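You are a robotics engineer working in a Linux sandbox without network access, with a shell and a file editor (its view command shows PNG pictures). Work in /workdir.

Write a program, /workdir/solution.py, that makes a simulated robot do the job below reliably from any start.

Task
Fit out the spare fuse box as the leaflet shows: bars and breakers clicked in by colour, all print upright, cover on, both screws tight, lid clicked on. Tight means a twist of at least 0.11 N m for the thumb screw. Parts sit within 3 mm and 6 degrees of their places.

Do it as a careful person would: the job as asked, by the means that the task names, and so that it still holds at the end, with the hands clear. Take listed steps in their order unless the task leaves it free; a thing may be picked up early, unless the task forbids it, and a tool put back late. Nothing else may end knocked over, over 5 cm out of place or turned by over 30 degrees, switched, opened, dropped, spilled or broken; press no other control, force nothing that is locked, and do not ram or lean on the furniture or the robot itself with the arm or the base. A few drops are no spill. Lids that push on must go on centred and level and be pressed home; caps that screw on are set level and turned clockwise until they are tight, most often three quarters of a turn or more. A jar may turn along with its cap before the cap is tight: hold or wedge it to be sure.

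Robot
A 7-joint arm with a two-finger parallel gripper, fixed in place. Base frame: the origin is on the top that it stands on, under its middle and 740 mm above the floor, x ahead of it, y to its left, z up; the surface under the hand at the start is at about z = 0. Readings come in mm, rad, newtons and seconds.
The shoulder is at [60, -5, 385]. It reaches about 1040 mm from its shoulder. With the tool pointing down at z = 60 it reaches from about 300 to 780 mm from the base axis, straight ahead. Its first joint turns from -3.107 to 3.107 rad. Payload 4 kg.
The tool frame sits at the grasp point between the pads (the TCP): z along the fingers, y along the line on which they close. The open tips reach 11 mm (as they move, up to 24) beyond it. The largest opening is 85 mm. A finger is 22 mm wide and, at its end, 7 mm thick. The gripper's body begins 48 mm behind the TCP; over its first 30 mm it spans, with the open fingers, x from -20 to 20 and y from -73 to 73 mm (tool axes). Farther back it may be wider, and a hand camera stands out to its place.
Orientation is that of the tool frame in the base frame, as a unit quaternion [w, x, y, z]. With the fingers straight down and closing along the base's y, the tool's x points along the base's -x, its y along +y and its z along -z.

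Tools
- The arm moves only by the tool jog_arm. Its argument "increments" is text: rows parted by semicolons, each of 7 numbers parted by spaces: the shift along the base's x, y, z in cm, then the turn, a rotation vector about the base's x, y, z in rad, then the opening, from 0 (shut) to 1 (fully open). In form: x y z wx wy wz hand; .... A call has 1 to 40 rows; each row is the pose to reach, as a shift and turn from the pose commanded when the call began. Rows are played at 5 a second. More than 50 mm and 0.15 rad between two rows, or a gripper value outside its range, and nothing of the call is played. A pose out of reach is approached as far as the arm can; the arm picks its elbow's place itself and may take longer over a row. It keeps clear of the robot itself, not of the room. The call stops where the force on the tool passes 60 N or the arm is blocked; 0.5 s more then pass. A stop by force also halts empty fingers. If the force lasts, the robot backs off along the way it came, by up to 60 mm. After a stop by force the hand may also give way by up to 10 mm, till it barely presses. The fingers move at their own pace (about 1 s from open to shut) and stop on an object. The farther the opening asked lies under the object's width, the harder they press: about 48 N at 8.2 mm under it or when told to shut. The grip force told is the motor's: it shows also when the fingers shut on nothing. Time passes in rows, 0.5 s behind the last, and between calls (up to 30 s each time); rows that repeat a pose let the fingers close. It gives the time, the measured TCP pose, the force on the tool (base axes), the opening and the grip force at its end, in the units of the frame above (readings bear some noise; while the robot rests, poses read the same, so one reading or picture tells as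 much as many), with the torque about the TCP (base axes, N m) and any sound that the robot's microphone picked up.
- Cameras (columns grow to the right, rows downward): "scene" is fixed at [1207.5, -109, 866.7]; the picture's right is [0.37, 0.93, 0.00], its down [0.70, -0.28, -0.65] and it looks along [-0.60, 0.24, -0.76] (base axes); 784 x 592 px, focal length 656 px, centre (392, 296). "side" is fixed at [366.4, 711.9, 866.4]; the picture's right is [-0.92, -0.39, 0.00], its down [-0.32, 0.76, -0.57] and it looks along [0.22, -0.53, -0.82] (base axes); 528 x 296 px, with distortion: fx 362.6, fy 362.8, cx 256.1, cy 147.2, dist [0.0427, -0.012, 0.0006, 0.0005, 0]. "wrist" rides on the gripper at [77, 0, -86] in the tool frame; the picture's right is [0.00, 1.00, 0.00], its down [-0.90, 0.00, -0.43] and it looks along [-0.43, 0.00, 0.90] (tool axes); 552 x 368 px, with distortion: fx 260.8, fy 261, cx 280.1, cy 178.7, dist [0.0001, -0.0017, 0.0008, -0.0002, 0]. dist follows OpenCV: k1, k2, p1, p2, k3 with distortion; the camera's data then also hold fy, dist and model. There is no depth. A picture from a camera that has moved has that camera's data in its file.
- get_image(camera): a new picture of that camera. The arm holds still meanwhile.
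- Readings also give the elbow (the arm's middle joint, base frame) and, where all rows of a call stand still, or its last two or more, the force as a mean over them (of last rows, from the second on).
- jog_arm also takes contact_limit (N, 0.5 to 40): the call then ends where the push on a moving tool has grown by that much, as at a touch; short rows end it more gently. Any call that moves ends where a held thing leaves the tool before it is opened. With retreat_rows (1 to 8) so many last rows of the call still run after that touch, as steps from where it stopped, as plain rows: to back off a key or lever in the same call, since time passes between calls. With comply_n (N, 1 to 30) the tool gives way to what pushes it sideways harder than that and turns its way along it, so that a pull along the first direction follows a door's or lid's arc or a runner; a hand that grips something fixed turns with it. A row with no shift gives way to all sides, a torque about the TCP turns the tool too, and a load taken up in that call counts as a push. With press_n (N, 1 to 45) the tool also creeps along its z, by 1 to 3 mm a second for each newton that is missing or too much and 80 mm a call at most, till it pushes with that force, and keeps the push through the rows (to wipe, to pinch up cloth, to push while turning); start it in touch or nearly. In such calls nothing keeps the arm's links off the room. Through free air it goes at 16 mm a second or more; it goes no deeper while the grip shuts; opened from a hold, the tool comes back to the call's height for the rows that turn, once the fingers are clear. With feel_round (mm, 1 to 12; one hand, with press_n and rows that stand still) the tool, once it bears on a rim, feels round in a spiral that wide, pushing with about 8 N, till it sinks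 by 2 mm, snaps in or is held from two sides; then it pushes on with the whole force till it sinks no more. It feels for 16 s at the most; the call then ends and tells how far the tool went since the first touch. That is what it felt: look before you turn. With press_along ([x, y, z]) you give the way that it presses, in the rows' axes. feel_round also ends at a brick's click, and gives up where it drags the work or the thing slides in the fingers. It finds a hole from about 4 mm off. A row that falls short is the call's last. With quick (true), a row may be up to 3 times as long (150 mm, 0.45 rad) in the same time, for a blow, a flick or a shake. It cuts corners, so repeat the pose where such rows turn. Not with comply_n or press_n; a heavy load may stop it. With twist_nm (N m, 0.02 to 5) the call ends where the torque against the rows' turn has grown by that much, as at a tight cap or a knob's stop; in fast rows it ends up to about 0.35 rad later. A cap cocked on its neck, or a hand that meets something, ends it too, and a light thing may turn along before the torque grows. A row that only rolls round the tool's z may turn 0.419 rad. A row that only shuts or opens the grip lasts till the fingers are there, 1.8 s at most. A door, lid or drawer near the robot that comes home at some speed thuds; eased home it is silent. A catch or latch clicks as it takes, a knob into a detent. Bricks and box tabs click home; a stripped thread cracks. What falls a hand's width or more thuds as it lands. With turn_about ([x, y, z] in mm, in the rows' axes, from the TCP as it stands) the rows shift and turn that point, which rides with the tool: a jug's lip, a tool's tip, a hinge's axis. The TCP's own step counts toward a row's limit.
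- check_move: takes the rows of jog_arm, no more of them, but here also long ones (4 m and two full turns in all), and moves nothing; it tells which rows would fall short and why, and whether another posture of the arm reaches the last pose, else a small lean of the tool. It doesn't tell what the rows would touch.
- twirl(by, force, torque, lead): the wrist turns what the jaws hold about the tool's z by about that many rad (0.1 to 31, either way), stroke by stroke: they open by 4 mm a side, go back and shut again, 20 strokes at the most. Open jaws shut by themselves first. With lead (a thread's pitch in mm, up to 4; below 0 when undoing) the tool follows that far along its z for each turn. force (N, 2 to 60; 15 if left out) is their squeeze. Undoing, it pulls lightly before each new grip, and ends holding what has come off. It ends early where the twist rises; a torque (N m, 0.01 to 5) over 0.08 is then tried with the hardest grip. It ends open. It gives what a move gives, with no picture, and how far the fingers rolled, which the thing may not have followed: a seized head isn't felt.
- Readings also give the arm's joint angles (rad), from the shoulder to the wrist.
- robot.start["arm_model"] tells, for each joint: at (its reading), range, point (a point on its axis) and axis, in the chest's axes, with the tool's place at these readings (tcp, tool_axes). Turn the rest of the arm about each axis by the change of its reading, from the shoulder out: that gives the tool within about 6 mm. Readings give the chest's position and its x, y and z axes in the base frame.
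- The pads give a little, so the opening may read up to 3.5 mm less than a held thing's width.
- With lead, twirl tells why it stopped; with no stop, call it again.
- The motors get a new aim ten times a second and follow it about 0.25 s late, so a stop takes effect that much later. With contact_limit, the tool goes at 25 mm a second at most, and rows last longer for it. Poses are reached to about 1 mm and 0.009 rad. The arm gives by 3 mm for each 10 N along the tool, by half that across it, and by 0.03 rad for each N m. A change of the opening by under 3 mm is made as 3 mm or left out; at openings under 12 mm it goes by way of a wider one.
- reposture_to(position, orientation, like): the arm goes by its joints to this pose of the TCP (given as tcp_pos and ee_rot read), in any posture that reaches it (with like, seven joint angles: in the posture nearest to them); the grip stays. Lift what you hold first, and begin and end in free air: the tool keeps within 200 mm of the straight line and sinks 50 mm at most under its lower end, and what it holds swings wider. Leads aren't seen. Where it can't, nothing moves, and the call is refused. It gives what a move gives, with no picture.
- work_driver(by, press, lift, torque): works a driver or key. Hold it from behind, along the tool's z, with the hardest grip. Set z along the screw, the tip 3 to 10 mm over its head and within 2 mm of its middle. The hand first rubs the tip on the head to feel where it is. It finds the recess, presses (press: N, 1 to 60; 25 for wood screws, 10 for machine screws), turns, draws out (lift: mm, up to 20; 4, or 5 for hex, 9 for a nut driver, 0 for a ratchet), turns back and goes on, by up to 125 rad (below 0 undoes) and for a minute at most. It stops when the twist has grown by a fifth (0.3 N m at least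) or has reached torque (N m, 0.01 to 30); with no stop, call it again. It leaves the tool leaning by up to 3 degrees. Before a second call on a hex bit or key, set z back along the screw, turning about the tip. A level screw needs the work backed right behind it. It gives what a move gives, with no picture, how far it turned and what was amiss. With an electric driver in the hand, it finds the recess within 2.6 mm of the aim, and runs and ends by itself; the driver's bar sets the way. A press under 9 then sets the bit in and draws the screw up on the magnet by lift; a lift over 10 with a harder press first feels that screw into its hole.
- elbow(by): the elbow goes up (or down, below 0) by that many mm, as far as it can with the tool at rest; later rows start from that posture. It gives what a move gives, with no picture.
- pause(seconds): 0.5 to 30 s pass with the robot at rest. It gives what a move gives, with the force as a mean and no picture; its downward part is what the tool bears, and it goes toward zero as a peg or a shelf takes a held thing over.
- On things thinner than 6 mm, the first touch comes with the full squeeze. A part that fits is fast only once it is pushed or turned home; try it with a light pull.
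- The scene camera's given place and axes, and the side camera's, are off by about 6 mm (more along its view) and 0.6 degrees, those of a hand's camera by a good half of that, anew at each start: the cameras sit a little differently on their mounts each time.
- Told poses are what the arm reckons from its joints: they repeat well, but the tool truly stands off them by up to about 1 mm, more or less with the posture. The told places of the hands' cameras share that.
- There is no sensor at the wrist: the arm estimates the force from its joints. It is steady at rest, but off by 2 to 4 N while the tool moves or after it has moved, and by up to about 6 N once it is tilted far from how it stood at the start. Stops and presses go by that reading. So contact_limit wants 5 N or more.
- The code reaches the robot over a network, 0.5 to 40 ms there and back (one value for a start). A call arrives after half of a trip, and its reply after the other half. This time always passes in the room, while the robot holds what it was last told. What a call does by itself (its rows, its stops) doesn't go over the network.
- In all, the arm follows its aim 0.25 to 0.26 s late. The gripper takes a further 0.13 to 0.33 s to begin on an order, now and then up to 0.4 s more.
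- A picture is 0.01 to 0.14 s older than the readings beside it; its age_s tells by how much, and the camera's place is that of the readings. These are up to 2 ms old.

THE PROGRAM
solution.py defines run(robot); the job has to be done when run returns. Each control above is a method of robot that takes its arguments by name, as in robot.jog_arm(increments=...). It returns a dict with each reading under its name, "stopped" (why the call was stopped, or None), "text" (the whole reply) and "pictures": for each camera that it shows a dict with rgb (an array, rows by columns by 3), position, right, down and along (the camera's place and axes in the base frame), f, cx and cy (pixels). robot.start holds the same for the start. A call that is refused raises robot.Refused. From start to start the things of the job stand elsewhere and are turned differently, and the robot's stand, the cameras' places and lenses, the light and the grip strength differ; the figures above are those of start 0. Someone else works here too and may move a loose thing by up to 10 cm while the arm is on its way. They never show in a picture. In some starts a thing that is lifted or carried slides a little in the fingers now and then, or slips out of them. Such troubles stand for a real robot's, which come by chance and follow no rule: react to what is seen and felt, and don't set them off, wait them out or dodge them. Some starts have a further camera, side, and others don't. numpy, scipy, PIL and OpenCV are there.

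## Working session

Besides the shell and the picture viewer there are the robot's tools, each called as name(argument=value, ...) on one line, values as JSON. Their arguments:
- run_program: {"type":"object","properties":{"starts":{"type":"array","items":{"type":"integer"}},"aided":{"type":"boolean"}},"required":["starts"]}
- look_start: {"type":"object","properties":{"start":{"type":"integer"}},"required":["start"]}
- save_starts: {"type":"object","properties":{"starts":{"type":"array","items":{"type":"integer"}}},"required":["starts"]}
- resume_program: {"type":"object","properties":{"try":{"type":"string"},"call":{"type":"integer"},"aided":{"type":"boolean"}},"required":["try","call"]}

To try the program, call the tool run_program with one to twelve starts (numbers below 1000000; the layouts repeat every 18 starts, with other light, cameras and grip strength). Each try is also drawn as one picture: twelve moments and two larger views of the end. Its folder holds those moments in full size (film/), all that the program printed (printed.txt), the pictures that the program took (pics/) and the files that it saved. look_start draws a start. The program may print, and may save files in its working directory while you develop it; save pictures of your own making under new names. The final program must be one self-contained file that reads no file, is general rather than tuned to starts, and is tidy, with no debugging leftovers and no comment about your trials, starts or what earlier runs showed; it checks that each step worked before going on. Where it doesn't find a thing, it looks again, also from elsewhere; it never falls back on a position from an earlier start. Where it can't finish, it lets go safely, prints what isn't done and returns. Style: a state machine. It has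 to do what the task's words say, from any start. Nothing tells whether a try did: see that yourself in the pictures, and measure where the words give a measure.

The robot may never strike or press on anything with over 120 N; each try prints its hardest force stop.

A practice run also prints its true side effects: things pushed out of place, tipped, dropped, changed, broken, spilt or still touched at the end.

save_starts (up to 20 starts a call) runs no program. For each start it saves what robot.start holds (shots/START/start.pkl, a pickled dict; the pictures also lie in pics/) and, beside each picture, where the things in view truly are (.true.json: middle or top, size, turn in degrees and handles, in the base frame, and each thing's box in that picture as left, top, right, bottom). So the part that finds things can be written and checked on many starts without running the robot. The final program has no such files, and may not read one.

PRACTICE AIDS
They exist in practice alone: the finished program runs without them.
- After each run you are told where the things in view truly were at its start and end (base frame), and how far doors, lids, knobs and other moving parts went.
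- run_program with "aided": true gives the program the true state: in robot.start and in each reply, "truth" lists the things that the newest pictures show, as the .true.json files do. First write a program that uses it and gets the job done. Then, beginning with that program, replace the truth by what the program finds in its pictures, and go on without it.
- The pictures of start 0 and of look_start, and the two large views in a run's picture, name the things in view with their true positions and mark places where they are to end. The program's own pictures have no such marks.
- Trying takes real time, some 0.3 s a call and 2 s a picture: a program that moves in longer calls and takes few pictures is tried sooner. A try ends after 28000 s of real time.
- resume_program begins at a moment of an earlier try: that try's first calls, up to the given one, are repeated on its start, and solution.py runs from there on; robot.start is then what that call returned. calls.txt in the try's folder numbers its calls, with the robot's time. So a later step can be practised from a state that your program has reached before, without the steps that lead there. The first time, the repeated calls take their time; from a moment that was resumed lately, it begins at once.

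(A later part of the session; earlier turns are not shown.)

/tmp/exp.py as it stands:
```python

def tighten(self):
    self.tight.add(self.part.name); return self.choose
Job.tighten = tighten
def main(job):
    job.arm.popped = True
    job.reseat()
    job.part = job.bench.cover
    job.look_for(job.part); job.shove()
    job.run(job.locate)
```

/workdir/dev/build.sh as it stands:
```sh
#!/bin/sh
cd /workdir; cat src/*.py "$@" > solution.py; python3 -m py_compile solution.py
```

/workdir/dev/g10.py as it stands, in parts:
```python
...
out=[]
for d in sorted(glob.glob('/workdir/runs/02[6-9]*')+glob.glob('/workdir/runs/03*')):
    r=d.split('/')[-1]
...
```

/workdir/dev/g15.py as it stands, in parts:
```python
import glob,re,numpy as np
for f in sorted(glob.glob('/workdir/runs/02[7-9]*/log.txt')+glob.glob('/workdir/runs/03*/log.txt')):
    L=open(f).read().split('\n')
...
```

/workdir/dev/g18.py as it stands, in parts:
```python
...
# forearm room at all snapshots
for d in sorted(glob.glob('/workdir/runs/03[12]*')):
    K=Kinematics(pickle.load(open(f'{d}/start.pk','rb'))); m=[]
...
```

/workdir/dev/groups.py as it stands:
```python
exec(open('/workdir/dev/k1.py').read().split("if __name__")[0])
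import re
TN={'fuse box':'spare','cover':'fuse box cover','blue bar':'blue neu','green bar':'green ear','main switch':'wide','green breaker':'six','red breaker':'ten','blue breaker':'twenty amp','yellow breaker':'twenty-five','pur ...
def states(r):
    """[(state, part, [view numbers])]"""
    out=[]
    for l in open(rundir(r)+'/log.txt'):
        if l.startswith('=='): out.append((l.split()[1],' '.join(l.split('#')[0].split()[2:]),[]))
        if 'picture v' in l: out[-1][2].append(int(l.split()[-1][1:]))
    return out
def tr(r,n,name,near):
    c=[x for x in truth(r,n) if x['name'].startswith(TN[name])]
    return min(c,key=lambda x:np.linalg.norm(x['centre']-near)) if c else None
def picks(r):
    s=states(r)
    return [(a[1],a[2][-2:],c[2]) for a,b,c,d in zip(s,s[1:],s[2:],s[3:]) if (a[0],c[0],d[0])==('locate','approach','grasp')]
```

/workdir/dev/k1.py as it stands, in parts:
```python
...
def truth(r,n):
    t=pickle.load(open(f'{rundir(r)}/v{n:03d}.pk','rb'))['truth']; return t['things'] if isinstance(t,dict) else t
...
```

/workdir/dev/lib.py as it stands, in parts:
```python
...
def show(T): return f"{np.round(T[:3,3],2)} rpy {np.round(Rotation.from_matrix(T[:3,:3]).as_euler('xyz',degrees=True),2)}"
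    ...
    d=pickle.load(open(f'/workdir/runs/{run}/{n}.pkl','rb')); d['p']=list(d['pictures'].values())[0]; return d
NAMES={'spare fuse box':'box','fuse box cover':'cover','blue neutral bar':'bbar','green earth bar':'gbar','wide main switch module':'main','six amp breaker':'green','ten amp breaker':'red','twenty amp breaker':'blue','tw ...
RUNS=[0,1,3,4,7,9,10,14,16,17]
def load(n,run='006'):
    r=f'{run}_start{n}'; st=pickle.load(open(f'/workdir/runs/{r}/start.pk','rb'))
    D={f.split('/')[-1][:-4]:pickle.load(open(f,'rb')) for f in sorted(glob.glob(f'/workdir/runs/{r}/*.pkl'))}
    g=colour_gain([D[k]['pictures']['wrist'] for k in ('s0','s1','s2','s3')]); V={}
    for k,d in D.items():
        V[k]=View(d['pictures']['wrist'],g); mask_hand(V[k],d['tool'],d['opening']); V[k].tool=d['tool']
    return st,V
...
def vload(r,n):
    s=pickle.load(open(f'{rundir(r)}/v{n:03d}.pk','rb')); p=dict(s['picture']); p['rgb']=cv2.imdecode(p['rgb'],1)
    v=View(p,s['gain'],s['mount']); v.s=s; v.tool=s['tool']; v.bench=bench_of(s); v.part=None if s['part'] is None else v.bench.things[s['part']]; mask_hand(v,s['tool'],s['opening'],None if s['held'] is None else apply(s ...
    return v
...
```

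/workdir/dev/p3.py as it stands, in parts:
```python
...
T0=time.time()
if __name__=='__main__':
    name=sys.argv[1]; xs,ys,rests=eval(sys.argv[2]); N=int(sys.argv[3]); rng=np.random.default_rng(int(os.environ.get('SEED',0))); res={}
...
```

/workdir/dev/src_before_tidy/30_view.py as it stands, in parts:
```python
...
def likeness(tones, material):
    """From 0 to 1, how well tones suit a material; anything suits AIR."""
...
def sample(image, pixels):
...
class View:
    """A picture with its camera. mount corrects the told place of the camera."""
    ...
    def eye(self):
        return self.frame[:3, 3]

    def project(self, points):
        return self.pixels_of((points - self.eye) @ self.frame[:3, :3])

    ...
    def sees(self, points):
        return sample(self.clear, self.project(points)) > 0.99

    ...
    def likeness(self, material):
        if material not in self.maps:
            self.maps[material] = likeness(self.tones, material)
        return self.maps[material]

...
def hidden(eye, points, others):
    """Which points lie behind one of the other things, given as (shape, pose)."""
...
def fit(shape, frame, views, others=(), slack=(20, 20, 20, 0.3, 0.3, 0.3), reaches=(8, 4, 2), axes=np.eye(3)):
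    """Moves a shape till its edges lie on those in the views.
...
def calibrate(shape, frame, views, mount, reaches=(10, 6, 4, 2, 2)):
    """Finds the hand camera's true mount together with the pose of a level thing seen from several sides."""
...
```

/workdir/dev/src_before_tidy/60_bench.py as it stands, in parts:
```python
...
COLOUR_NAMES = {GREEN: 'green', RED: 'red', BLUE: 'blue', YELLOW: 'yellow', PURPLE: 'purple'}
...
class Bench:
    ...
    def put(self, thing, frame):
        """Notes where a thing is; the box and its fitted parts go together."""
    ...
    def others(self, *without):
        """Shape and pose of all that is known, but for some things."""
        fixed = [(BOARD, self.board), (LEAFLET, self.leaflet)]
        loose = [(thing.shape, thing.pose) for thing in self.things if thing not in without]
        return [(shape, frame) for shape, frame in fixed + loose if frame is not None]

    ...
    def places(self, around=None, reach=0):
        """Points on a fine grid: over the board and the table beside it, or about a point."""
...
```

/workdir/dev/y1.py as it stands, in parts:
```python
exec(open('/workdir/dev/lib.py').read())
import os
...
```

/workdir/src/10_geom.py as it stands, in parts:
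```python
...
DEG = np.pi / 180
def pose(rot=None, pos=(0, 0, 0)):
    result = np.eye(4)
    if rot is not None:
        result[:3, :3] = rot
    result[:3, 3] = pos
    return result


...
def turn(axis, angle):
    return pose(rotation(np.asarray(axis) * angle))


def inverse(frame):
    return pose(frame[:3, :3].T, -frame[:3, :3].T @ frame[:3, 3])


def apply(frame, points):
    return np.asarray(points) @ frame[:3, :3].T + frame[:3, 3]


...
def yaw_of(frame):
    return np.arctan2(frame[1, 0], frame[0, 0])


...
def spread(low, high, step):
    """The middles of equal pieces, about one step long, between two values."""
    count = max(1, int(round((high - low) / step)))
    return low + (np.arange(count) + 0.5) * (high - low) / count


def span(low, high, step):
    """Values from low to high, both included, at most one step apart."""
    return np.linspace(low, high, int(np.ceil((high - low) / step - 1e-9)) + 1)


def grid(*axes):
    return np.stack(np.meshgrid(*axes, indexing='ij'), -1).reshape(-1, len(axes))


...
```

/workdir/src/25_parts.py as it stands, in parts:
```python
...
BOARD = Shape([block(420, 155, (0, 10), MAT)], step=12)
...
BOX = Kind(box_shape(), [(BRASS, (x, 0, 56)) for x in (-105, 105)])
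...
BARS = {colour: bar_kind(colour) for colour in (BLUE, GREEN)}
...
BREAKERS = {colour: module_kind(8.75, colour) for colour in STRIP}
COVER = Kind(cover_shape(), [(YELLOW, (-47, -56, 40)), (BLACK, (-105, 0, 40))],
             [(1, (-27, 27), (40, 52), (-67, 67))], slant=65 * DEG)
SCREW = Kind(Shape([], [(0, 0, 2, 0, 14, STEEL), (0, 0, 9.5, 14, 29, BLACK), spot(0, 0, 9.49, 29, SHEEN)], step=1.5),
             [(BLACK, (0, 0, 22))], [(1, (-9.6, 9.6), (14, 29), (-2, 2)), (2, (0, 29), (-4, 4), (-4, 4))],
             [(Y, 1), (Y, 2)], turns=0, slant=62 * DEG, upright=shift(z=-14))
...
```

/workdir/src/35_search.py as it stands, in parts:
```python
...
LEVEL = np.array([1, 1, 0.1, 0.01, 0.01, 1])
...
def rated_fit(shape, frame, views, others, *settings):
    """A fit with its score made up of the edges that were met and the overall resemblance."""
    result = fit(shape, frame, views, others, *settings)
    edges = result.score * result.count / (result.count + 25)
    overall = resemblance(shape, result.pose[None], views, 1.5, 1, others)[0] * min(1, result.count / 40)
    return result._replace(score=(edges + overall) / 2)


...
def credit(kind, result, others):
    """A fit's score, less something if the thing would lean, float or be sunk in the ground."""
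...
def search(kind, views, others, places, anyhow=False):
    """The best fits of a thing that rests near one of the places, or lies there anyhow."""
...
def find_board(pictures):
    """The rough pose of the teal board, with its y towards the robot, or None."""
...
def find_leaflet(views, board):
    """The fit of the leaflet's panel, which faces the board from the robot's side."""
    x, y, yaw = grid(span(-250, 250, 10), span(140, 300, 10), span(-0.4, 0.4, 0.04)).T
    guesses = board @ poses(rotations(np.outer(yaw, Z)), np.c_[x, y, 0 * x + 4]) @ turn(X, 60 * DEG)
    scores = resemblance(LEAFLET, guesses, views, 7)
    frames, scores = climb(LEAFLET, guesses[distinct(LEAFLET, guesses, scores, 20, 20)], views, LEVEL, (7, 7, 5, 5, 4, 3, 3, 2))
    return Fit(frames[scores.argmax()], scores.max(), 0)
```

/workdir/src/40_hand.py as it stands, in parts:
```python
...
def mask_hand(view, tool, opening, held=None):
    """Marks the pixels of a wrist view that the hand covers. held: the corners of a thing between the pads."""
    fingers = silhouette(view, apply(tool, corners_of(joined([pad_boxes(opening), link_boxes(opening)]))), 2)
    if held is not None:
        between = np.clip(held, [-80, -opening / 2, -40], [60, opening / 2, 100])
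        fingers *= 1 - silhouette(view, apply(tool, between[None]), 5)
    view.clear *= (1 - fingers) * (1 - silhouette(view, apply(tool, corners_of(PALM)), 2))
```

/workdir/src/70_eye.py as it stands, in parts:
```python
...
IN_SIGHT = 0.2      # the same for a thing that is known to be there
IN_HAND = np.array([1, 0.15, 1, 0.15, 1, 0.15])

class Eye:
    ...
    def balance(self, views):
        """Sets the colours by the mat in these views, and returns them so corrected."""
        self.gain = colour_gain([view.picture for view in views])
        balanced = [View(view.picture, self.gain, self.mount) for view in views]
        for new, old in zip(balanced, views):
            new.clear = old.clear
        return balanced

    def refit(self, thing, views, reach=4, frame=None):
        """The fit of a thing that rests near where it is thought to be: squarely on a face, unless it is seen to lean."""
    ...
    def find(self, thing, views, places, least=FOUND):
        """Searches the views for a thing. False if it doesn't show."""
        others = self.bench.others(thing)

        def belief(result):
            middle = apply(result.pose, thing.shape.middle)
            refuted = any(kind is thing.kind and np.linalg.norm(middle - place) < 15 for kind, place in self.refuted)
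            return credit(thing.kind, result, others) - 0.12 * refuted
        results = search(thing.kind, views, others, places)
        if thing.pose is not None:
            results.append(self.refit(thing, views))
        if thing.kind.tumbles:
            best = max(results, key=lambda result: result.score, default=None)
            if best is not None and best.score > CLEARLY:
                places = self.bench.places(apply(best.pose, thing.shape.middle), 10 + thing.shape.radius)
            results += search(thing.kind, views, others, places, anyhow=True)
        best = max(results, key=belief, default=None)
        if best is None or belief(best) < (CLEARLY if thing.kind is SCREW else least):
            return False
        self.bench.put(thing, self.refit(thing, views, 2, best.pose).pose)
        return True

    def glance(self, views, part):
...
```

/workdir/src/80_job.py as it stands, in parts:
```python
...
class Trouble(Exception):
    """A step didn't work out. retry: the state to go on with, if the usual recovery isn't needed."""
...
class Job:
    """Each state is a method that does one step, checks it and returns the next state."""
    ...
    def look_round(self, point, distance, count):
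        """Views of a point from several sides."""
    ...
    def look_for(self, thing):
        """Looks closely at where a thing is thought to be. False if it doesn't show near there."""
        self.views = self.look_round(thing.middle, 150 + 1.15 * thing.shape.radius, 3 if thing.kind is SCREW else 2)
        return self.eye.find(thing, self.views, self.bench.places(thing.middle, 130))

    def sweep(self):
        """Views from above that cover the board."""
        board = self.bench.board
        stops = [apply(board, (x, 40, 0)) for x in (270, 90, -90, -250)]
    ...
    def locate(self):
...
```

View /workdir/v/o.png

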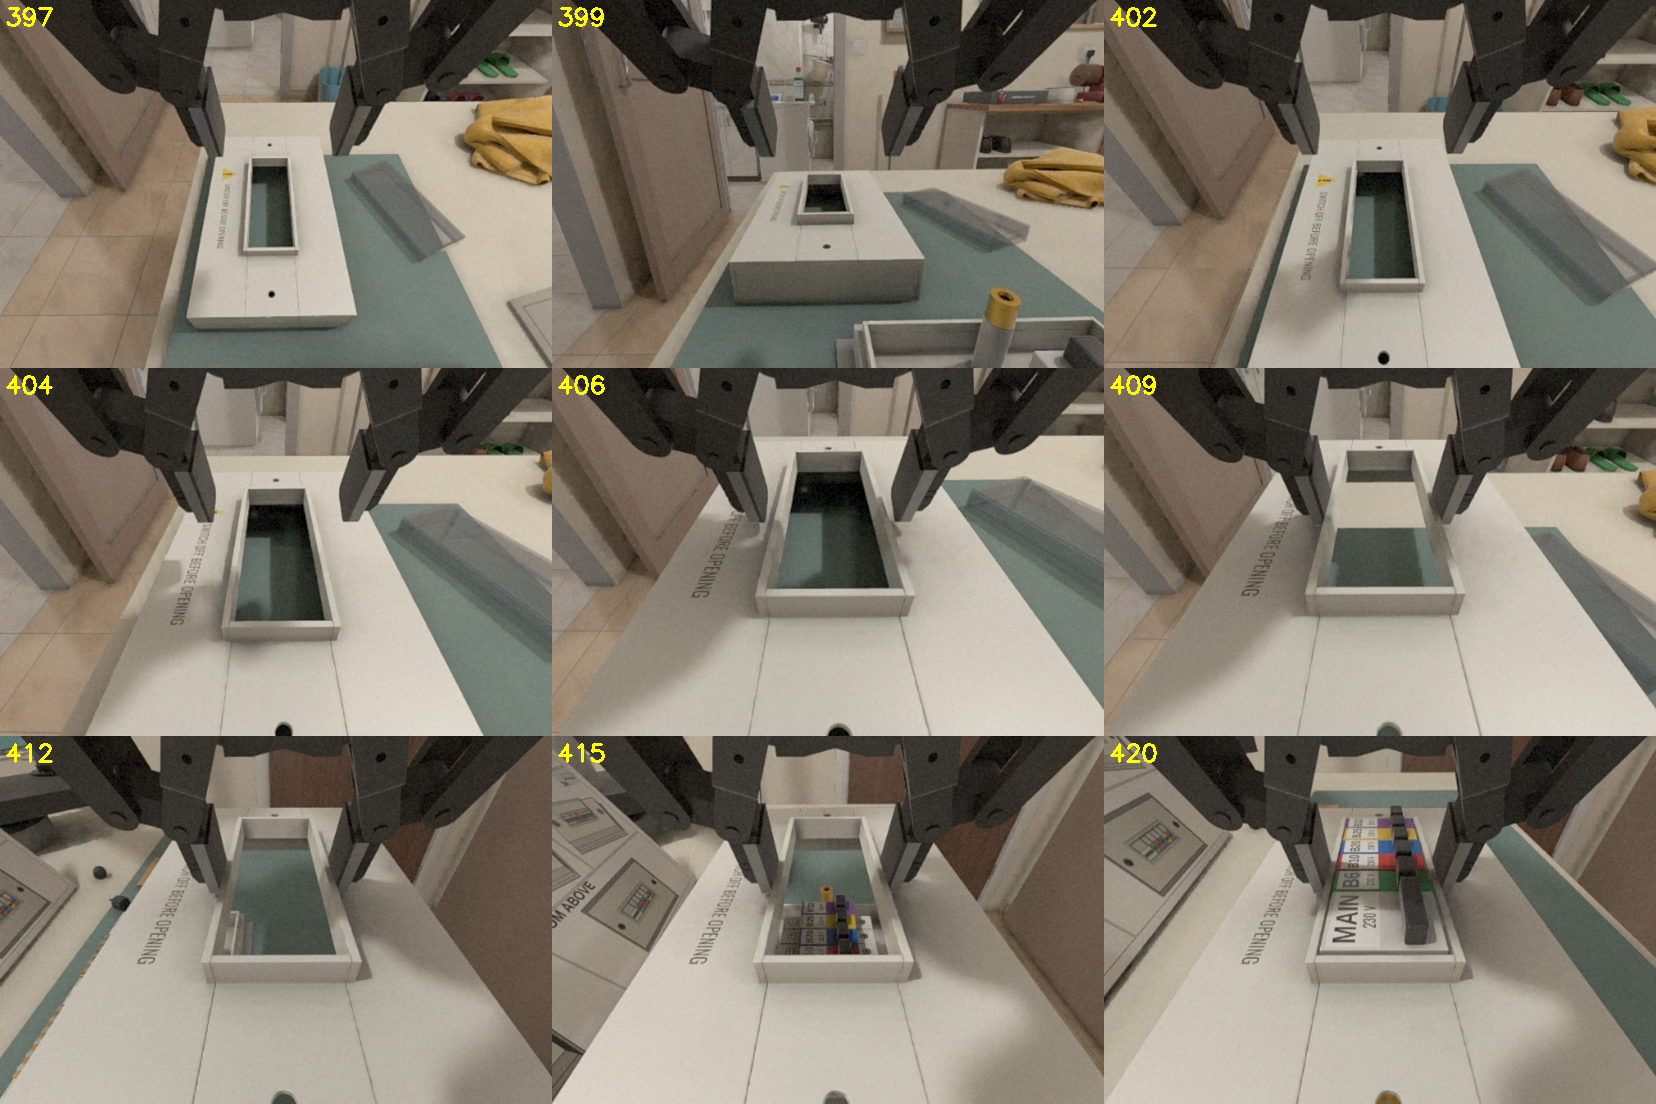

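```bash
cd /workdir; cat > dev/y2.py <<'EOF'
exec(open('/workdir/dev/lib.py').read())
import os
TOLD=None
def pload(run,n):
    b=f'/workdir/runs/{run}/pics/{n:03d}_wrist'; p=json.load(open(b+'.json')); p['rgb']=cv2.imread(b+'.png')[:,:,::-1].copy(); return p
def numbers(run): return sorted(int(os.path.basename(f)[:-10]) for f in glob.glob(f'/workdir/runs/{run}/pics/*_wrist.png'))
class FakeEye(Eye):
    def __init__(s,bench): s.bench=bench; s.gain,s.mount,s.refuted=np.ones(3),np.eye(4),[]
def setup(run,tool0=None):
    ns=numbers(run); b=Bench(); e=FakeEye(b)
    p0=pload(run,0); v0=View(p0,np.ones(3))
    e.told=pickle.load(open(sorted(glob.glob('/workdir/runs/032_start60/v001.pk'))[0],'rb'))['told']
    def view(n,opening=85):
        v=View(pload(run,n),e.gain,e.mount); v.tool=v.told@inverse(e.told); mask_hand(v,v.tool,opening); return v
    sc=json.load(open(f'/workdir/runs/{run}/pics/002_scene.json')); sc['rgb']=cv2.imread(f'/workdir/runs/{run}/pics/002_scene.png')[:,:,::-1].copy()
    b.board=find_board([sc]); e.balance([view(ns[1])]); b.leaflet=find_leaflet([view(ns[2])],b.board).pose
    views=e.balance([view(n) for n in ns[3:7]]); e.find(b.box,views,b.places())
    views+=[view(n) for n in ns[7:10]]
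    e.mount,b.box.pose=calibrate(BOX.shape,b.box.pose,views,e.mount)
    b.board=fit(BOARD,b.board,views[:4],(),(20,20,0.01,1e-4,1e-4,0.05),(16,8,4,2)).pose
    return b,e,view,views
if __name__=='__main__':
    run=sys.argv[1]; b,e,view,views=setup(run); print(numbers(run)[:12],show(b.box.pose),e.gain)
    for r in search(COVER,views,b.others(b.cover),b.places()): print('  survey',round(r.score,3),show(r.pose))
    e.find(b.cover,views,b.places()); print(show(b.cover.pose))
    vs=[view(int(n)) for n in sys.argv[2:]]
    for k in range(3):
        for r in search(COVER,vs,b.others(b.cover),b.places(b.cover.middle,130)): print('  locate',round(r.score,3),round(credit(COVER,r,b.others(b.cover)),3),show(r.pose))
        print()
    for f in (b.cover.pose,b.cover.pose@turn(Z,np.pi)):
        r=e.refit(b.cover,vs,4,f); print('refit',round(r.score,3),round(credit(COVER,r,b.others(b.cover)),3),show(r.pose))
EOF
export OMP_NUM_THREADS=1 OPENBLAS_NUM_THREADS=1; python3 dev/y2.py 033_start73 397 399; ls runs/033_start76/pics | grep png | tr '\n' ' ' | cut -c1500-2400
```

```text
[0, 5, 7, 9, 12, 14, 16, 19, 21, 24, 27, 30] [593.76  56.74  10.  ] rpy [  0.02   0.03 135.42] [1.06 1.1  1.13]
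  survey 0.736 [863.32 -82.65  10.94] rpy [ -0.06   0.03 135.42]
  survey 0.687 [863.32 -82.63  10.95] rpy [  0.06  -0.03 -44.58]
  survey 0.691 [863.31 -82.67  10.96] rpy [  0.02  -0.05 -44.59]
[863.38 -82.67  10.79] rpy [ -0.07   0.02 135.42]
  locate 0.696 0.696 [863.29 -82.81  10.54] rpy [ -0.08  -0.04 -44.63]
  locate 0.684 0.684 [863.28 -82.81  10.55] rpy [  0.04   0.04 135.36]
  locate 0.685 0.685 [863.29 -82.83  10.54] rpy [  0.06   0.05 135.36]
  locate 0.688 0.688 [863.27 -82.82  10.59] rpy [  0.09   0.06 135.36]

  locate 0.694 0.694 [863.3  -82.81  10.55] rpy [ -0.06  -0.05 -44.63]
  locate 0.684 0.684 [863.27 -82.82  10.53] rpy [  0.07   0.03 135.36]

  locate 0.696 0.696 [863.27 -82.8   10.58] rpy [ -0.09  -0.05 -44.63]
  locate 0.685 0.684 [863.28 -82.81  10.55] rpy [  0.06   0.04 135.36]

refit 0.685 0.685 [863.3  -82.84  10.49] rpy [  0.08   0.04 135.36]
refit 0.692 0.692 [863.3  -82.83  10.49] rpy [ -0.07  -0.04 -44.63]
4_wrist.png 356_wrist.png 359_wrist.png 362_wrist.png 364_wrist.png 367_wrist.png 377_wrist.png 379_wrist.png 381_wrist.png 383_wrist.png 385_wrist.png 388_wrist.png 392_wrist.png 394_wrist.png 397_wrist.png 407_wrist.png 409_wrist.png 413_wrist.png 415_wrist.png 417_wrist.png 420_wrist.png 423_wrist.png 425_wrist.png 427_wrist.png 431_wrist.png 435_wrist.png 437_wrist.png 440_wrist.png 442_wrist.png 444_wrist.png 446_wrist.png 448_wrist.png 450_wrist.png 454_wrist.png 457_wrist.png 463_wrist.png 466_wrist.png 468_wrist.png 471_wrist.png 473_wrist.png 475_wrist.png 478_wrist.png 482_wrist.png 484_wrist.png 488_wrist.png 493_wrist.png 497_wrist.png 499_wrist.png 501_wrist.png 503_wrist.png 505_wrist.png 507_wrist.png 509_wrist.png 511_wrist.png 514_wrist.png 517_wrist.png 519_wrist.png 522_wrist.png 526_wrist.png 529_wrist.png 532_wrist.png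 534_wrist.png 546_wrist.png 557_wrist.png 559_wri
```

```bash
cd /workdir; cat dev/k1.py | head -30; nproc; cat > dev/y3.py <<'EOF'
exec(open('/workdir/dev/lib.py').read())
import os
from multiprocessing import Pool
def signs(kind):
    if kind is COVER: return YELLOW, grid(span(-53,-41,2),span(-60,-54,2),[40])
    if kind is BOX: return None,None
    h=kind.shape.bounds[1,0]
    return BLACK, grid(spread(-h+3,h-3,3),span(-13,-9,2),[75])
def evidence(kind,frame,views,others):
    m,p=signs(kind)
    if m is None: return 0,0
    p=apply(frame,p); tot=n=0
    for v in views:
        ok=v.sees(p)&~hidden(v.eye,p,others+[(kind.shape,frame)])
        tot+=(sample(v.likeness(m),v.project(p))*ok).sum(); n+=ok.sum()
    return round(float(tot/(n+1e-9)),2),round(n/len(p),1)
def one(d):
    r=os.path.basename(d); out=[]
    S=states(r)
    for i,(st,name,ks) in enumerate(S[:-1]):
        if st=='survey' and len(ks)==7:
            vs=[vload(r,k) for k in ks[:4]]; nx=vload(r,ks[-1]+1); b=nx.bench; e=Eye.__new__(Eye); e.bench=b
            for v in vs: v.__init__(v.picture,nx.s['gain'],np.eye(4)); mask_hand(v,v.tool,v.s['opening'])
            a,f=[rated_fit(BOX.shape,fr,vs,[(BOARD,b.board)],LEVEL*[8,8,8,.2,.2,.2],(4,2)).score for fr in (b.box.pose,b.box.pose@turn(Z,np.pi))]
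            out.append((r,'box',st,round(a,2),round(a-f,3)))
        if st in('locate','check') and len(ks)>=2 and ('breaker' in name or name in('cover','main switch')):
            try: nx=vload(r,ks[-1]+1)
            except Exception: continue
            b=nx.bench; t=[x for x in b.things if x.name==name][0]
            if t.pose is None or t.pose[2,2]<.9: continue
            vs=[vload(r,k) for k in ks[-2:]]; e=Eye.__new__(Eye); e.bench=b; t.fitted=False
            fr=[t.pose,t.pose@turn(Z,np.pi)]; a,f=[e.refit(t,vs,4,x) for x in fr]
            out.append((r,name,st,round(a.score,2),round(a.score-f.score,3),[evidence(t.kind,x.pose,vs,b.others(t)) for x in (a,f)]))
    return out
ds=[d for d in sorted(glob.glob('/workdir/runs/02[6-9]*')+glob.glob('/workdir/runs/03[12]*')) if os.path.exists(d+'/log.txt')]
with Pool(6) as p: R=sum(p.map(one,ds,1),[])
pickle.dump(R,open('/workdir/dev/y3.pk','wb'))
for g in ('box','cover','main','breaker'):
    X_=sorted([x for x in R if g in x[1]],key=lambda x:x[4]); print(g,len(X_),'median',X_[len(X_)//2][4])
    for x in X_[:5]: print('   ',x)
    if g!='box':
        X_.sort(key=lambda x:x[5][0][0]-x[5][1][0]); print('  by sign')
        for x in X_[:6]: print('   ',x)
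EOF
export OMP_NUM_THREADS=1 OPENBLAS_NUM_THREADS=1; time python3 dev/y3.py 2>&1 | sed 's/np.float64//g'
```

```text
exec(open('/workdir/dev/lib.py').read())
KINDS={'box':BOX,'cover':COVER,'green':BREAKERS[GREEN],'red':BREAKERS[RED],'blue':BREAKERS[BLUE],'yellow':BREAKERS[YELLOW],'purple':BREAKERS[PURPLE]}
def truth(r,n):
    t=pickle.load(open(f'{rundir(r)}/v{n:03d}.pk','rb'))['truth']; return t['things'] if isinstance(t,dict) else t
def true_mount(r,ns):
    vs=[vload(r,n) for n in ns]; mount=vs[-1].told; mount=inverse(vs[-1].told)@vs[-1].frame
    items=[]
    for v,n in zip(vs,ns):
        for x in truth(r,n):
            k=KINDS.get(NAMES.get(x['name']))
            if k and not x['tilt'] and x['foot_top_z'][0]<11: items.append((v,k.shape,shift(*x['centre'][:2],10)@turn(Z,x['yaw']*DEG)))
    for reach in (6,3,2):
        for v in vs: v.frame=v.told@mount
        os_=[(Outline(s,T,v,[o for o in v.bench.others() if o[0] is not s],reach+1),T) for v,s,T in items]
        for width in np.array([.7,.5,.35,.35])*reach:
            A=np.eye(6)*1e-6; b=np.zeros(6)
            for o,T in os_:
                if not len(o.points): continue
                c=o.view.told@mount; m,w=o.misses(T,width,c); S=-o.slopes(T,c[:3,3],c)@np.kron(np.eye(2),c[:3,:3]); A+=(S.T*w)@S; b+=(S.T*w)@m
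            s=1.3*np.linalg.solve(A,b); mount=mount@pose(rotation(s[3:]),s[:3])
    return mount
def ms(m): return f'{m[:3,3]} {rotation_vector(m[:3,:3])/DEG}'
if __name__=='__main__':
  for n in sys.argv[1:]:
    r=f'026_start{n}'; v=vload(r,12); m=inverse(v.told)@v.frame
    t=true_mount(r,list(range(3,60,2))); pickle.dump(t,open(f'dev/tm{n}.pk','wb'))
    print(n,'mine',ms(m),'true',ms(t),'box',v.bench.box.pose[:3,3],[x['centre'] for x in truth(r,8) if x['name'].startswith('spare')],flush=True)
2
multiprocessing.pool.RemoteTraceback: 
"""
Traceback (most recent call last):
  File "/workdir/dev/y3.py", line 19, in one
    S=states(r)
      ^^^^^^
NameError: name 'states' is not defined
"""

The above exception was the direct cause of the following exception:

Traceback (most recent call last):
  File "/workdir/dev/y3.py", line 36, in <module>
    with Pool(6) as p: R=sum(p.map(one,ds,1),[])
                             ~~~~~^^^^^^^^^^
NameError: name 'states' is not defined
real	0m0.491s
user	0m0.445s
sys	0m0.063s
```

```bash
cd /workdir; sed -i '1s/lib.py/groups.py/; s/Pool(6)/Pool(2)/' dev/y3.py; export OMP_NUM_THREADS=1 OPENBLAS_NUM_THREADS=1; time python3 dev/y3.py 2>&1 | sed 's/np.float64//g'
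```

```text
box 44 median 0.147
    ('027_start12', 'box', 'survey', (0.58), (0.123))
    ('027_start5', 'box', 'survey', (0.65), (0.124))
    ('027_start11', 'box', 'survey', (0.58), (0.129))
    ('029_start40', 'box', 'survey', (0.56), (0.13))
    ('031_start59', 'box', 'survey', (0.63), (0.133))
cover 87 median 0.033
    ('026_start4', 'cover', 'check', (0.75), (-0.019), [(0.98, (2.0)), (0.01, (2.0))])
    ('029_start40', 'cover', 'check', (0.73), (-0.019), [(0.98, (2.0)), (0.01, (2.0))])
    ('029_start40', 'cover', 'locate', (0.67), (-0.004), [(0.91, (2.0)), (0.01, (2.0))])
    ('032_start60', 'cover', 'locate', (0.75), (-0.001), [(0.96, (2.0)), (0.01, (2.0))])
    ('026_start4', 'cover', 'locate', (0.75), (0.004), [(0.96, (2.0)), (0.01, (2.0))])
  by sign
    ('026_start3', 'cover', 'check', (0.71), (0.012), [(0.38, (2.0)), (0.01, (2.0))])
    ('026_start3', 'cover', 'locate', (0.61), (0.022), [(0.77, (2.0)), (0.01, (2.0))])
    ('032_start62', 'cover', 'check', (0.73), (0.026), [(0.83, (2.0)), (0.01, (2.0))])
    ('032_start64', 'cover', 'locate', (0.7), (0.054), [(0.84, (2.0)), (0.01, (2.0))])
    ('031_start51', 'cover', 'check', (0.7), (0.014), [(0.86, (2.0)), (0.01, (2.0))])
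    ('031_start55', 'cover', 'locate', (0.72), (0.069), [(0.89, (2.0)), (0.01, (2.0))])
main 42 median 0.211
    ('027_start13', 'main switch', 'locate', (0.74), (0.137), [(0.99, (2.0)), (0.16, (2.0))])
    ('031_start55', 'main switch', 'locate', (0.74), (0.142), [(0.53, (2.0)), (0.11, (2.0))])
    ('029_start46', 'main switch', 'locate', (0.73), (0.154), [(1.0, (2.0)), (0.14, (2.0))])
    ('031_start51', 'main switch', 'locate', (0.73), (0.155), [(0.83, (2.0)), (0.07, (2.0))])
    ('026_start10', 'main switch', 'locate', (0.75), (0.162), [(1.0, (2.0)), (0.14, (2.0))])
  by sign
    ('028_start21', 'main switch', 'locate', (0.75), (0.186), [(0.57, (2.0)), (0.26, (2.0))])
    ('032_start61', 'main switch', 'locate', (0.71), (0.181), [(0.33, (2.0)), (0.02, (2.0))])
    ('031_start57', 'main switch', 'locate', (0.74), (0.185), [(0.45, (2.0)), (0.04, (2.0))])
    ('031_start55', 'main switch', 'locate', (0.74), (0.142), [(0.53, (2.0)), (0.11, (2.0))])
    ('029_start48', 'main switch', 'locate', (0.78), (0.238), [(0.52, (2.0)), (0.01, (2.0))])
    ('028_start18', 'main switch', 'locate', (0.74), (0.229), [(0.53, (2.0)), (0.01, (2.0))])
breaker 215 median 0.175
    ('026_start0', 'blue breaker', 'locate', (0.63), (0.104), [(0.52, (2.0)), (0.02, (2.0))])
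    ('028_start18', 'red breaker', 'locate', (0.55), (0.116), [(0.7, (2.0)), (0.01, (2.0))])
    ('027_start12', 'red breaker', 'locate', (0.52), (0.117), [(0.77, (2.0)), (0.01, (2.0))])
    ('031_start52', 'red breaker', 'locate', (0.51), (0.123), [(0.66, (2.0)), (0.01, (2.0))])
    ('027_start16', 'red breaker', 'locate', (0.54), (0.124), [(0.83, (2.0)), (0.01, (2.0))])
  by sign
    ('026_start0', 'blue breaker', 'locate', (0.63), (0.104), [(0.52, (2.0)), (0.02, (2.0))])
    ('028_start19', 'red breaker', 'locate', (0.56), (0.171), [(0.64, (2.0)), (0.02, (2.0))])
    ('031_start52', 'red breaker', 'locate', (0.51), (0.123), [(0.66, (2.0)), (0.01, (2.0))])
    ('031_start54', 'red breaker', 'locate', (0.54), (0.131), [(0.68, (2.0)), (0.02, (2.0))])
    ('032_start65', 'green breaker', 'locate', (0.52), (0.198), [(0.7, (2.0)), (0.03, (2.0))])
    ('028_start18', 'red breaker', 'locate', (0.55), (0.116), [(0.7, (2.0)), (0.01, (2.0))])
real	1m16.820s
user	2m26.225s
sys	0m1.090s
```

```bash
cd /workdir; python3 - <<'EOF'
def sub(f,a,b):
    s=open(f).read(); assert s.count(a)==1,(f,a,s.count(a)); open(f,'w').write(s.replace(a,b))
sub('src/25_parts.py','''             [(1, (-27, 27), (40, 52), (-67, 67))], slant=65 * DEG)
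''','''             [(1, (-27, 27), (40, 52), (-67, 67))], slant=65 * DEG)
WARNING_SIGN = grid(span(-53, -41, 2), span(-60, -54, 2), [40])     # points on the cover's yellow triangle
''')
sub('src/70_eye.py','''        self.bench.put(thing, self.refit(thing, views, 2, best.pose).pose)
        return True
''','''        frame = self.refit(thing, views, 2, best.pose).pose
        if thing.kind is COVER:
            as_before = 0 if thing.pose is None else frame[:3, 0] @ thing.pose[:3, 0]
            if self.way_round(frame, views) + SIGN_SHOWS * as_before < 0:
                frame = frame @ turn(Z, np.pi)
        self.bench.put(thing, frame)
        return True

    def way_round(self, frame, views):
        """Only its warning sign tells the cover from its half turn. Above 0 as the views bear out this pose of it."""
        others, votes = self.bench.others(self.bench.cover) + [(COVER.shape, frame)], 0.0
        for side, view in itertools.product((1, -1), views):
            points = apply(frame, WARNING_SIGN * [side, side, 1])
            shown = view.sees(points) & ~hidden(view.eye, points, others)
            votes += side * np.mean(shown * (sample(view.likeness(YELLOW), view.project(points)) - 0.1))
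        return votes
''')
sub('src/70_eye.py','''IN_HAND = np''','''SIGN_SHOWS = 0.06   # the least vote that tells which way round the cover lies
IN_HAND = np''')
sub('src/80_job.py','''        """Looks closely at where a thing is thought to be. False if it doesn't show near there."""
        self.views = self.look_round(thing.middle, 150 + 1.15 * thing.shape.radius, 3 if thing.kind is SCREW else 2)
        return self.eye.find(thing, self.views, self.bench.places(thing.middle, 130))
''','''        """Looks closely at where a thing is thought to be. False if it doesn't show near there."""
        self.views = self.look_round(thing.middle, 150 + 1.15 * thing.shape.radius, 3 if thing.kind is SCREW else 2)
        found = self.eye.find(thing, self.views, self.bench.places(thing.middle, 130))
        if found and thing.kind is COVER and not thing.fitted and self.eye.way_round(thing.pose, self.views) < SIGN_SHOWS:
            raise Trouble('its warning sign does not show', self.locate)
        return found
''')
EOF
dev/build.sh; cat > dev/y4.py <<'EOF'
exec(open('/workdir/dev/y2.py').read().split("if __name__")[0])
for run,sets in (('033_start73',[(397,399),(425,427)]),('033_start76',[(407,409),(435,437)])):
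    b,e,view,views=setup(run); e.find(b.cover,views,b.places()); print(run,'survey',show(b.cover.pose),e.way_round(b.cover.pose,views))
    for k,ns in enumerate(sets):
        vs=[view(n) for n in ns]
        if k: b.cover.pose=b.box.pose@b.cover.place
        print('  ',ns,e.find(b.cover,vs,b.places(b.cover.middle,130)),show(b.cover.pose),round(e.way_round(b.cover.pose,vs),2),'box yaw',round(yaw_of(b.box.pose)/DEG))
EOF
cat > dev/y5.py <<'EOF'
exec(open('/workdir/dev/groups.py').read())
import os
from multiprocessing import Pool
def one(d):
    r=os.path.basename(d); out=[]; S=states(r)
    for i,(st,name,ks) in enumerate(S[:-1]):
        if st=='survey' and len(ks)==7:
            nx=vload(r,ks[-1]+1); b=nx.bench; e=Eye.__new__(Eye); e.bench=b; vs=[vload(r,k) for k in ks]
            for v in vs: v.__init__(v.picture,nx.s['gain'],nx.s['mount']); mask_hand(v,v.tool,v.s['opening'])
            if b.cover.pose is not None:
                t=[x for k in ks for x in truth(r,k) if x['name']=='fuse box cover'][0]
                out.append(('vote',round(e.way_round(b.cover.pose,vs)*np.sign(np.cos(yaw_of(b.cover.pose)-t['yaw']*DEG)),2),r,st))
        if st in('locate','check') and len(ks)>=2 and (name=='cover' or 'breaker' in name or 'bar' in name):
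            try: nx=vload(r,ks[-1]+1)
            except Exception: continue
            b=nx.bench; t=[x for x in b.things if x.name==name][0]
            if t.pose is None: continue
            vs=[vload(r,k) for k in ks[-2:]]; e=Eye.__new__(Eye); e.bench=b; t.fitted=False
            if name=='cover': out.append(('vote',round(e.way_round(t.pose,vs),2),r,st)); continue
            if t.pose[2,2]<.9: continue
            own=e.refit(t,vs).score; others=b.others(t); best=(-1,None)
            for c,k in (BREAKERS if 'breaker' in name else BARS).items():
                if k is not t.kind: best=max(best,(rated_fit(k.shape,t.pose,vs,others,[6,6,.4,.002,.002,.1],(4,2)).score,COLOUR_NAMES[c]))
            out.append(('colour',round(own-best[0],2),r,name,'as',best[1],round(own,2)))
    return out
ds=[d for d in sorted(glob.glob('/workdir/runs/02[6-9]*')+glob.glob('/workdir/runs/03[12]*')) if os.path.exists(d+'/log.txt')]
with Pool(2) as p: R=sum(p.map(one,ds,1),[])
for g in('vote','colour'):
    X_=sorted(x for x in R if x[0]==g); print(g,len(X_),'median',X_[len(X_)//2][1])
    for x in X_[:10]: print('   ',x)
EOF
export OMP_NUM_THREADS=1 OPENBLAS_NUM_THREADS=1; python3 dev/y4.py; python3 dev/y5.py | sed 's/np.float64//g'
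```

```text
033_start73 survey [863.38 -82.67  10.79] rpy [ -0.07   0.02 135.42] 2.1398203
   (397, 399) True [863.3  -82.83  10.49] rpy [  0.07   0.04 135.37] 1.63 box yaw 135
   (425, 427) True [594.9   56.67  33.19] rpy [  0.01  -0.03 -44.59] 1.96 box yaw 135
033_start76 survey [ 852.04 -197.07   10.26] rpy [ -0.01  -0.04 -34.1 ] 1.9216075
   (407, 409) True [ 852.51 -197.42   10.65] rpy [  0.07   0.08 -34.11] 1.89 box yaw -39
   (435, 437) True [546.33 -11.21  32.96] rpy [ -0.01  -0.08 140.75] 1.91 box yaw -39
vote 131 median 1.92
    ('vote', np.float32(0.71), '026_start3', 'check')
    ('vote', (1.0), '028_start21', 'survey')
    ('vote', (1.01), '026_start3', 'survey')
    ('vote', (1.07), '031_start57', 'survey')
    ('vote', np.float32(1.38), '029_start40', 'check')
    ('vote', np.float32(1.51), '026_start3', 'locate')
    ('vote', np.float32(1.64), '032_start62', 'check')
    ('vote', np.float32(1.67), '032_start64', 'locate')
    ('vote', np.float32(1.7), '031_start51', 'check')
    ('vote', np.float32(1.73), '029_start50', 'check')
colour 308 median 0.2
    ('colour', (0.12), '027_start12', 'blue bar', 'as', 'green', (0.43))
    ('colour', (0.12), '027_start8', 'green bar', 'as', 'blue', (0.38))
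    ('colour', (0.13), '029_start41', 'blue bar', 'as', 'green', (0.49))
    ('colour', (0.14), '026_start3', 'green breaker', 'as', 'yellow', (0.53))
    ('colour', (0.14), '027_start7', 'green bar', 'as', 'blue', (0.52))
    ('colour', (0.14), '032_start62', 'green bar', 'as', 'blue', (0.54))
    ('colour', (0.15), '026_start3', 'green bar', 'as', 'blue', (0.47))
    ('colour', (0.15), '027_start12', 'purple breaker', 'as', 'blue', (0.61))
    ('colour', (0.15), '028_start26', 'purple breaker', 'as', 'blue', (0.61))
    ('colour', (0.15), '028_start26', 'red breaker', 'as', 'blue', (0.6))
```

look_start(start=20)

```text
clock: 0.0
tcp_pos: [539.0, -71.7, 355.6]
ee_rot: [0.0, -0.001, 1.0, 0.0]
force: [0.0, 0.0, 0.0]
torque: [0.0, 0.0, 0.0]
gripper_width: 85.2
grasp_force: 0.0
joint angles: [0.363, 0.545, 0.848, 1.45, -0.41, 1.332, -2.63]
elbow: [269.9, 72.0, 742.1]
chest position: [0.0, -0.1, 384.7]
chest axes: [[1.0, 0.0, 0.0], [0.0, 1.0, 0.0], [0.0, 0.0, 1.0]]
pictures: runs/034_start20/pics/000_scene.png, runs/034_start20/pics/000_wrist.png, runs/034_start20/pics/000_side.png
```

```bash
cd /workdir; cat dev/res.py; grep -n "==" runs/032_start60/log.txt | grep -i "cover\|left screw" | head -20; cat dev/quick.py
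```

```text
# res.py run snapshot_call resume_call [exp.py | state]
import sys,glob,pickle,subprocess,os
d=sorted(glob.glob(f'/workdir/runs/{sys.argv[1]}*'))[0]; c=int(sys.argv[2])
f=sorted(glob.glob(f'{d}/s{c:04d}_*.pk'),key=os.path.getmtime)[-1]; state=f.split('/')[-1][6:-3]
pic=dict(pickle.load(open(sorted(glob.glob(f'{d}/v*.pk'))[0],'rb'))['picture'],rgb=None)
blob=pickle.dumps((pickle.load(open(f'{d}/start.pk','rb')),pickle.load(open(f,'rb')),pic,int(sys.argv[3])))
a=sys.argv[4] if len(sys.argv)>4 else state
code=open(a).read() if a.endswith('.py') else f'def main(job): job.run(job.{a})\n'
open('/workdir/dev/_r.py','w').write(f'RESUME = {blob!r}\n'+code)
subprocess.run(['/workdir/dev/build.sh','dev/hook.py','dev/_r.py']); print(d.split('/')[-1],state)
703:== locate cover #335 t=572 real=839
712:== reach cover #339 t=578 real=846
716:== approach cover #341 t=591 real=855
731:== grasp cover #346 t=597 real=862
736:== bring cover #349 t=601 real=868
753:== seat cover #356 t=618 real=889
758:== press cover #359 t=623 real=896
761:== check cover #361 t=626 real=899
769:== note cover #365 t=631 real=904 cpu=127 mem=392
770:== choose cover #365 t=631 real=904
771:== locate left screw #365 t=631 real=904
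782:== reach left screw #371 t=639 real=915
785:== approach left screw #372 t=650 real=928
800:== grasp left screw #377 t=656 real=934
805:== bring left screw #380 t=659 real=939
816:== seat left screw #384 t=667 real=948
821:== press left screw #387 t=671 real=954
824:== check left screw #389 t=674 real=956
835:== note left screw #396 t=682 real=967 cpu=140 mem=392
836:== choose left screw #396 t=682 real=967

def tighten(self):
    self.tight.add(self.part.name); return self.choose
Job.tighten = tighten
```

View /workdir/runs/034_start20/pics/000_scene.png

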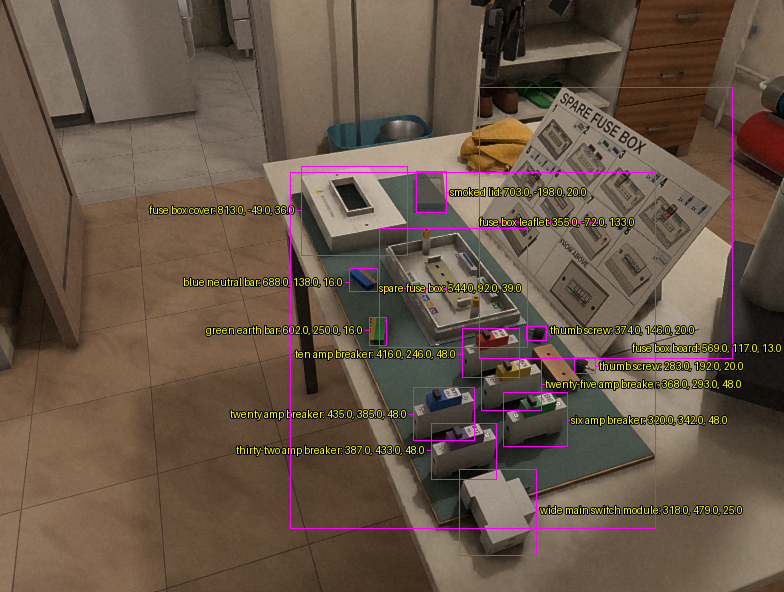

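```bash
cd /workdir; cat > dev/x_flip.py <<'EOF'
def main(job):
    _locate = job.locate
    job.part = job.bench.cover
    job.locate()
    job.part.pose = job.part.pose @ turn(Z, np.pi)
    Job.tighten = lambda self: None
    job.run(job.reach)
EOF
python3 dev/res.py 032_start60 335 335 dev/x_flip.py
```

```text
032_start60 locate
```

resume_program(try="032_start60", call=335, aided=true)

```text
start 60: the program ran to its end; ended at 882 s after 169 calls; force stops 0; side effects: none; picture: runs/035_start60/film.png
truly, at the start (base frame, mm): spare fuse box middle [544.0, -49.0, 39.0], turned 135.0 degrees; fuse box cover middle [864.0, -209.0, 36.0], turned -46.0 degrees; blue neutral bar middle [716.0, 17.0, 16.0], turned -118.0 degrees; green earth bar middle [636.0, 106.0, 16.0], turned -54.0 degrees; wide main switch module middle [294.0, 311.0, 26.0], turned 135.0 degrees; six amp breaker middle [320.0, 200.0, 48.0], turned 135.0 degrees; ten amp breaker middle [416.0, 105.0, 48.0], turned 135.0 degrees; twenty amp breaker middle [435.0, 244.0, 48.0], turned 135.0 degrees; twenty-five amp breaker middle [368.0, 152.0, 48.0], turned 135.0 degrees; thirty-two amp breaker middle [387.0, 291.0, 48.0], turned 135.0 degrees; thumb screw middle [371.0, 53.0, 20.0], turned -175.0 degrees; thumb screw middle [334.0, 102.0, 20.0], turned 166.0 degrees; smoked lid middle [712.0, -327.0, 20.0], turned 135.0 degrees; fuse box leaflet middle [353.0, -244.0, 133.0], turned 127.0 degrees; fuse box board middle [569.0, -25.0, 13.0], turned 135.0 degrees
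truly, at the end (base frame, mm): spare fuse box middle [545.0, -50.0, 39.0], turned 135.0 degrees; fuse box cover middle [545.0, -49.0, 58.0], turned 135.0 degrees; blue neutral bar middle [534.0, -117.0, 42.0], turned 135.0 degrees; green earth bar middle [478.0, -60.0, 42.0], turned -45.0 degrees; wide main switch module middle [577.0, -81.0, 56.0], turned 135.0 degrees; six amp breaker middle [558.0, -62.0, 56.0], turned 135.0 degrees; ten amp breaker middle [545.0, -50.0, 56.0], turned 135.0 degrees; twenty amp breaker middle [532.0, -37.0, 56.0], turned 135.0 degrees; twenty-five amp breaker middle [520.0, -24.0, 56.0], turned 135.0 degrees; thirty-two amp breaker middle [507.0, -11.0, 56.0], turned 135.0 degrees; thumb screw middle [471.0, 25.0, 77.0], turned 61.0 degrees; thumb screw middle [619.0, -124.0, 77.0], turned 50.0 degrees; smoked lid middle [712.0, -327.0, 20.0], turned 135.0 degrees; fuse box board middle [569.0, -25.0, 13.0], turned 135.0 degrees; fuse box leaflet middle [353.0, -244.0, 133.0], turned 127.0 degrees
cover: it has not stayed in its place
left screw: it is not where it was
right screw: it is not where it was
right screw: it is not where it was
right screw: it is not where it was
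```

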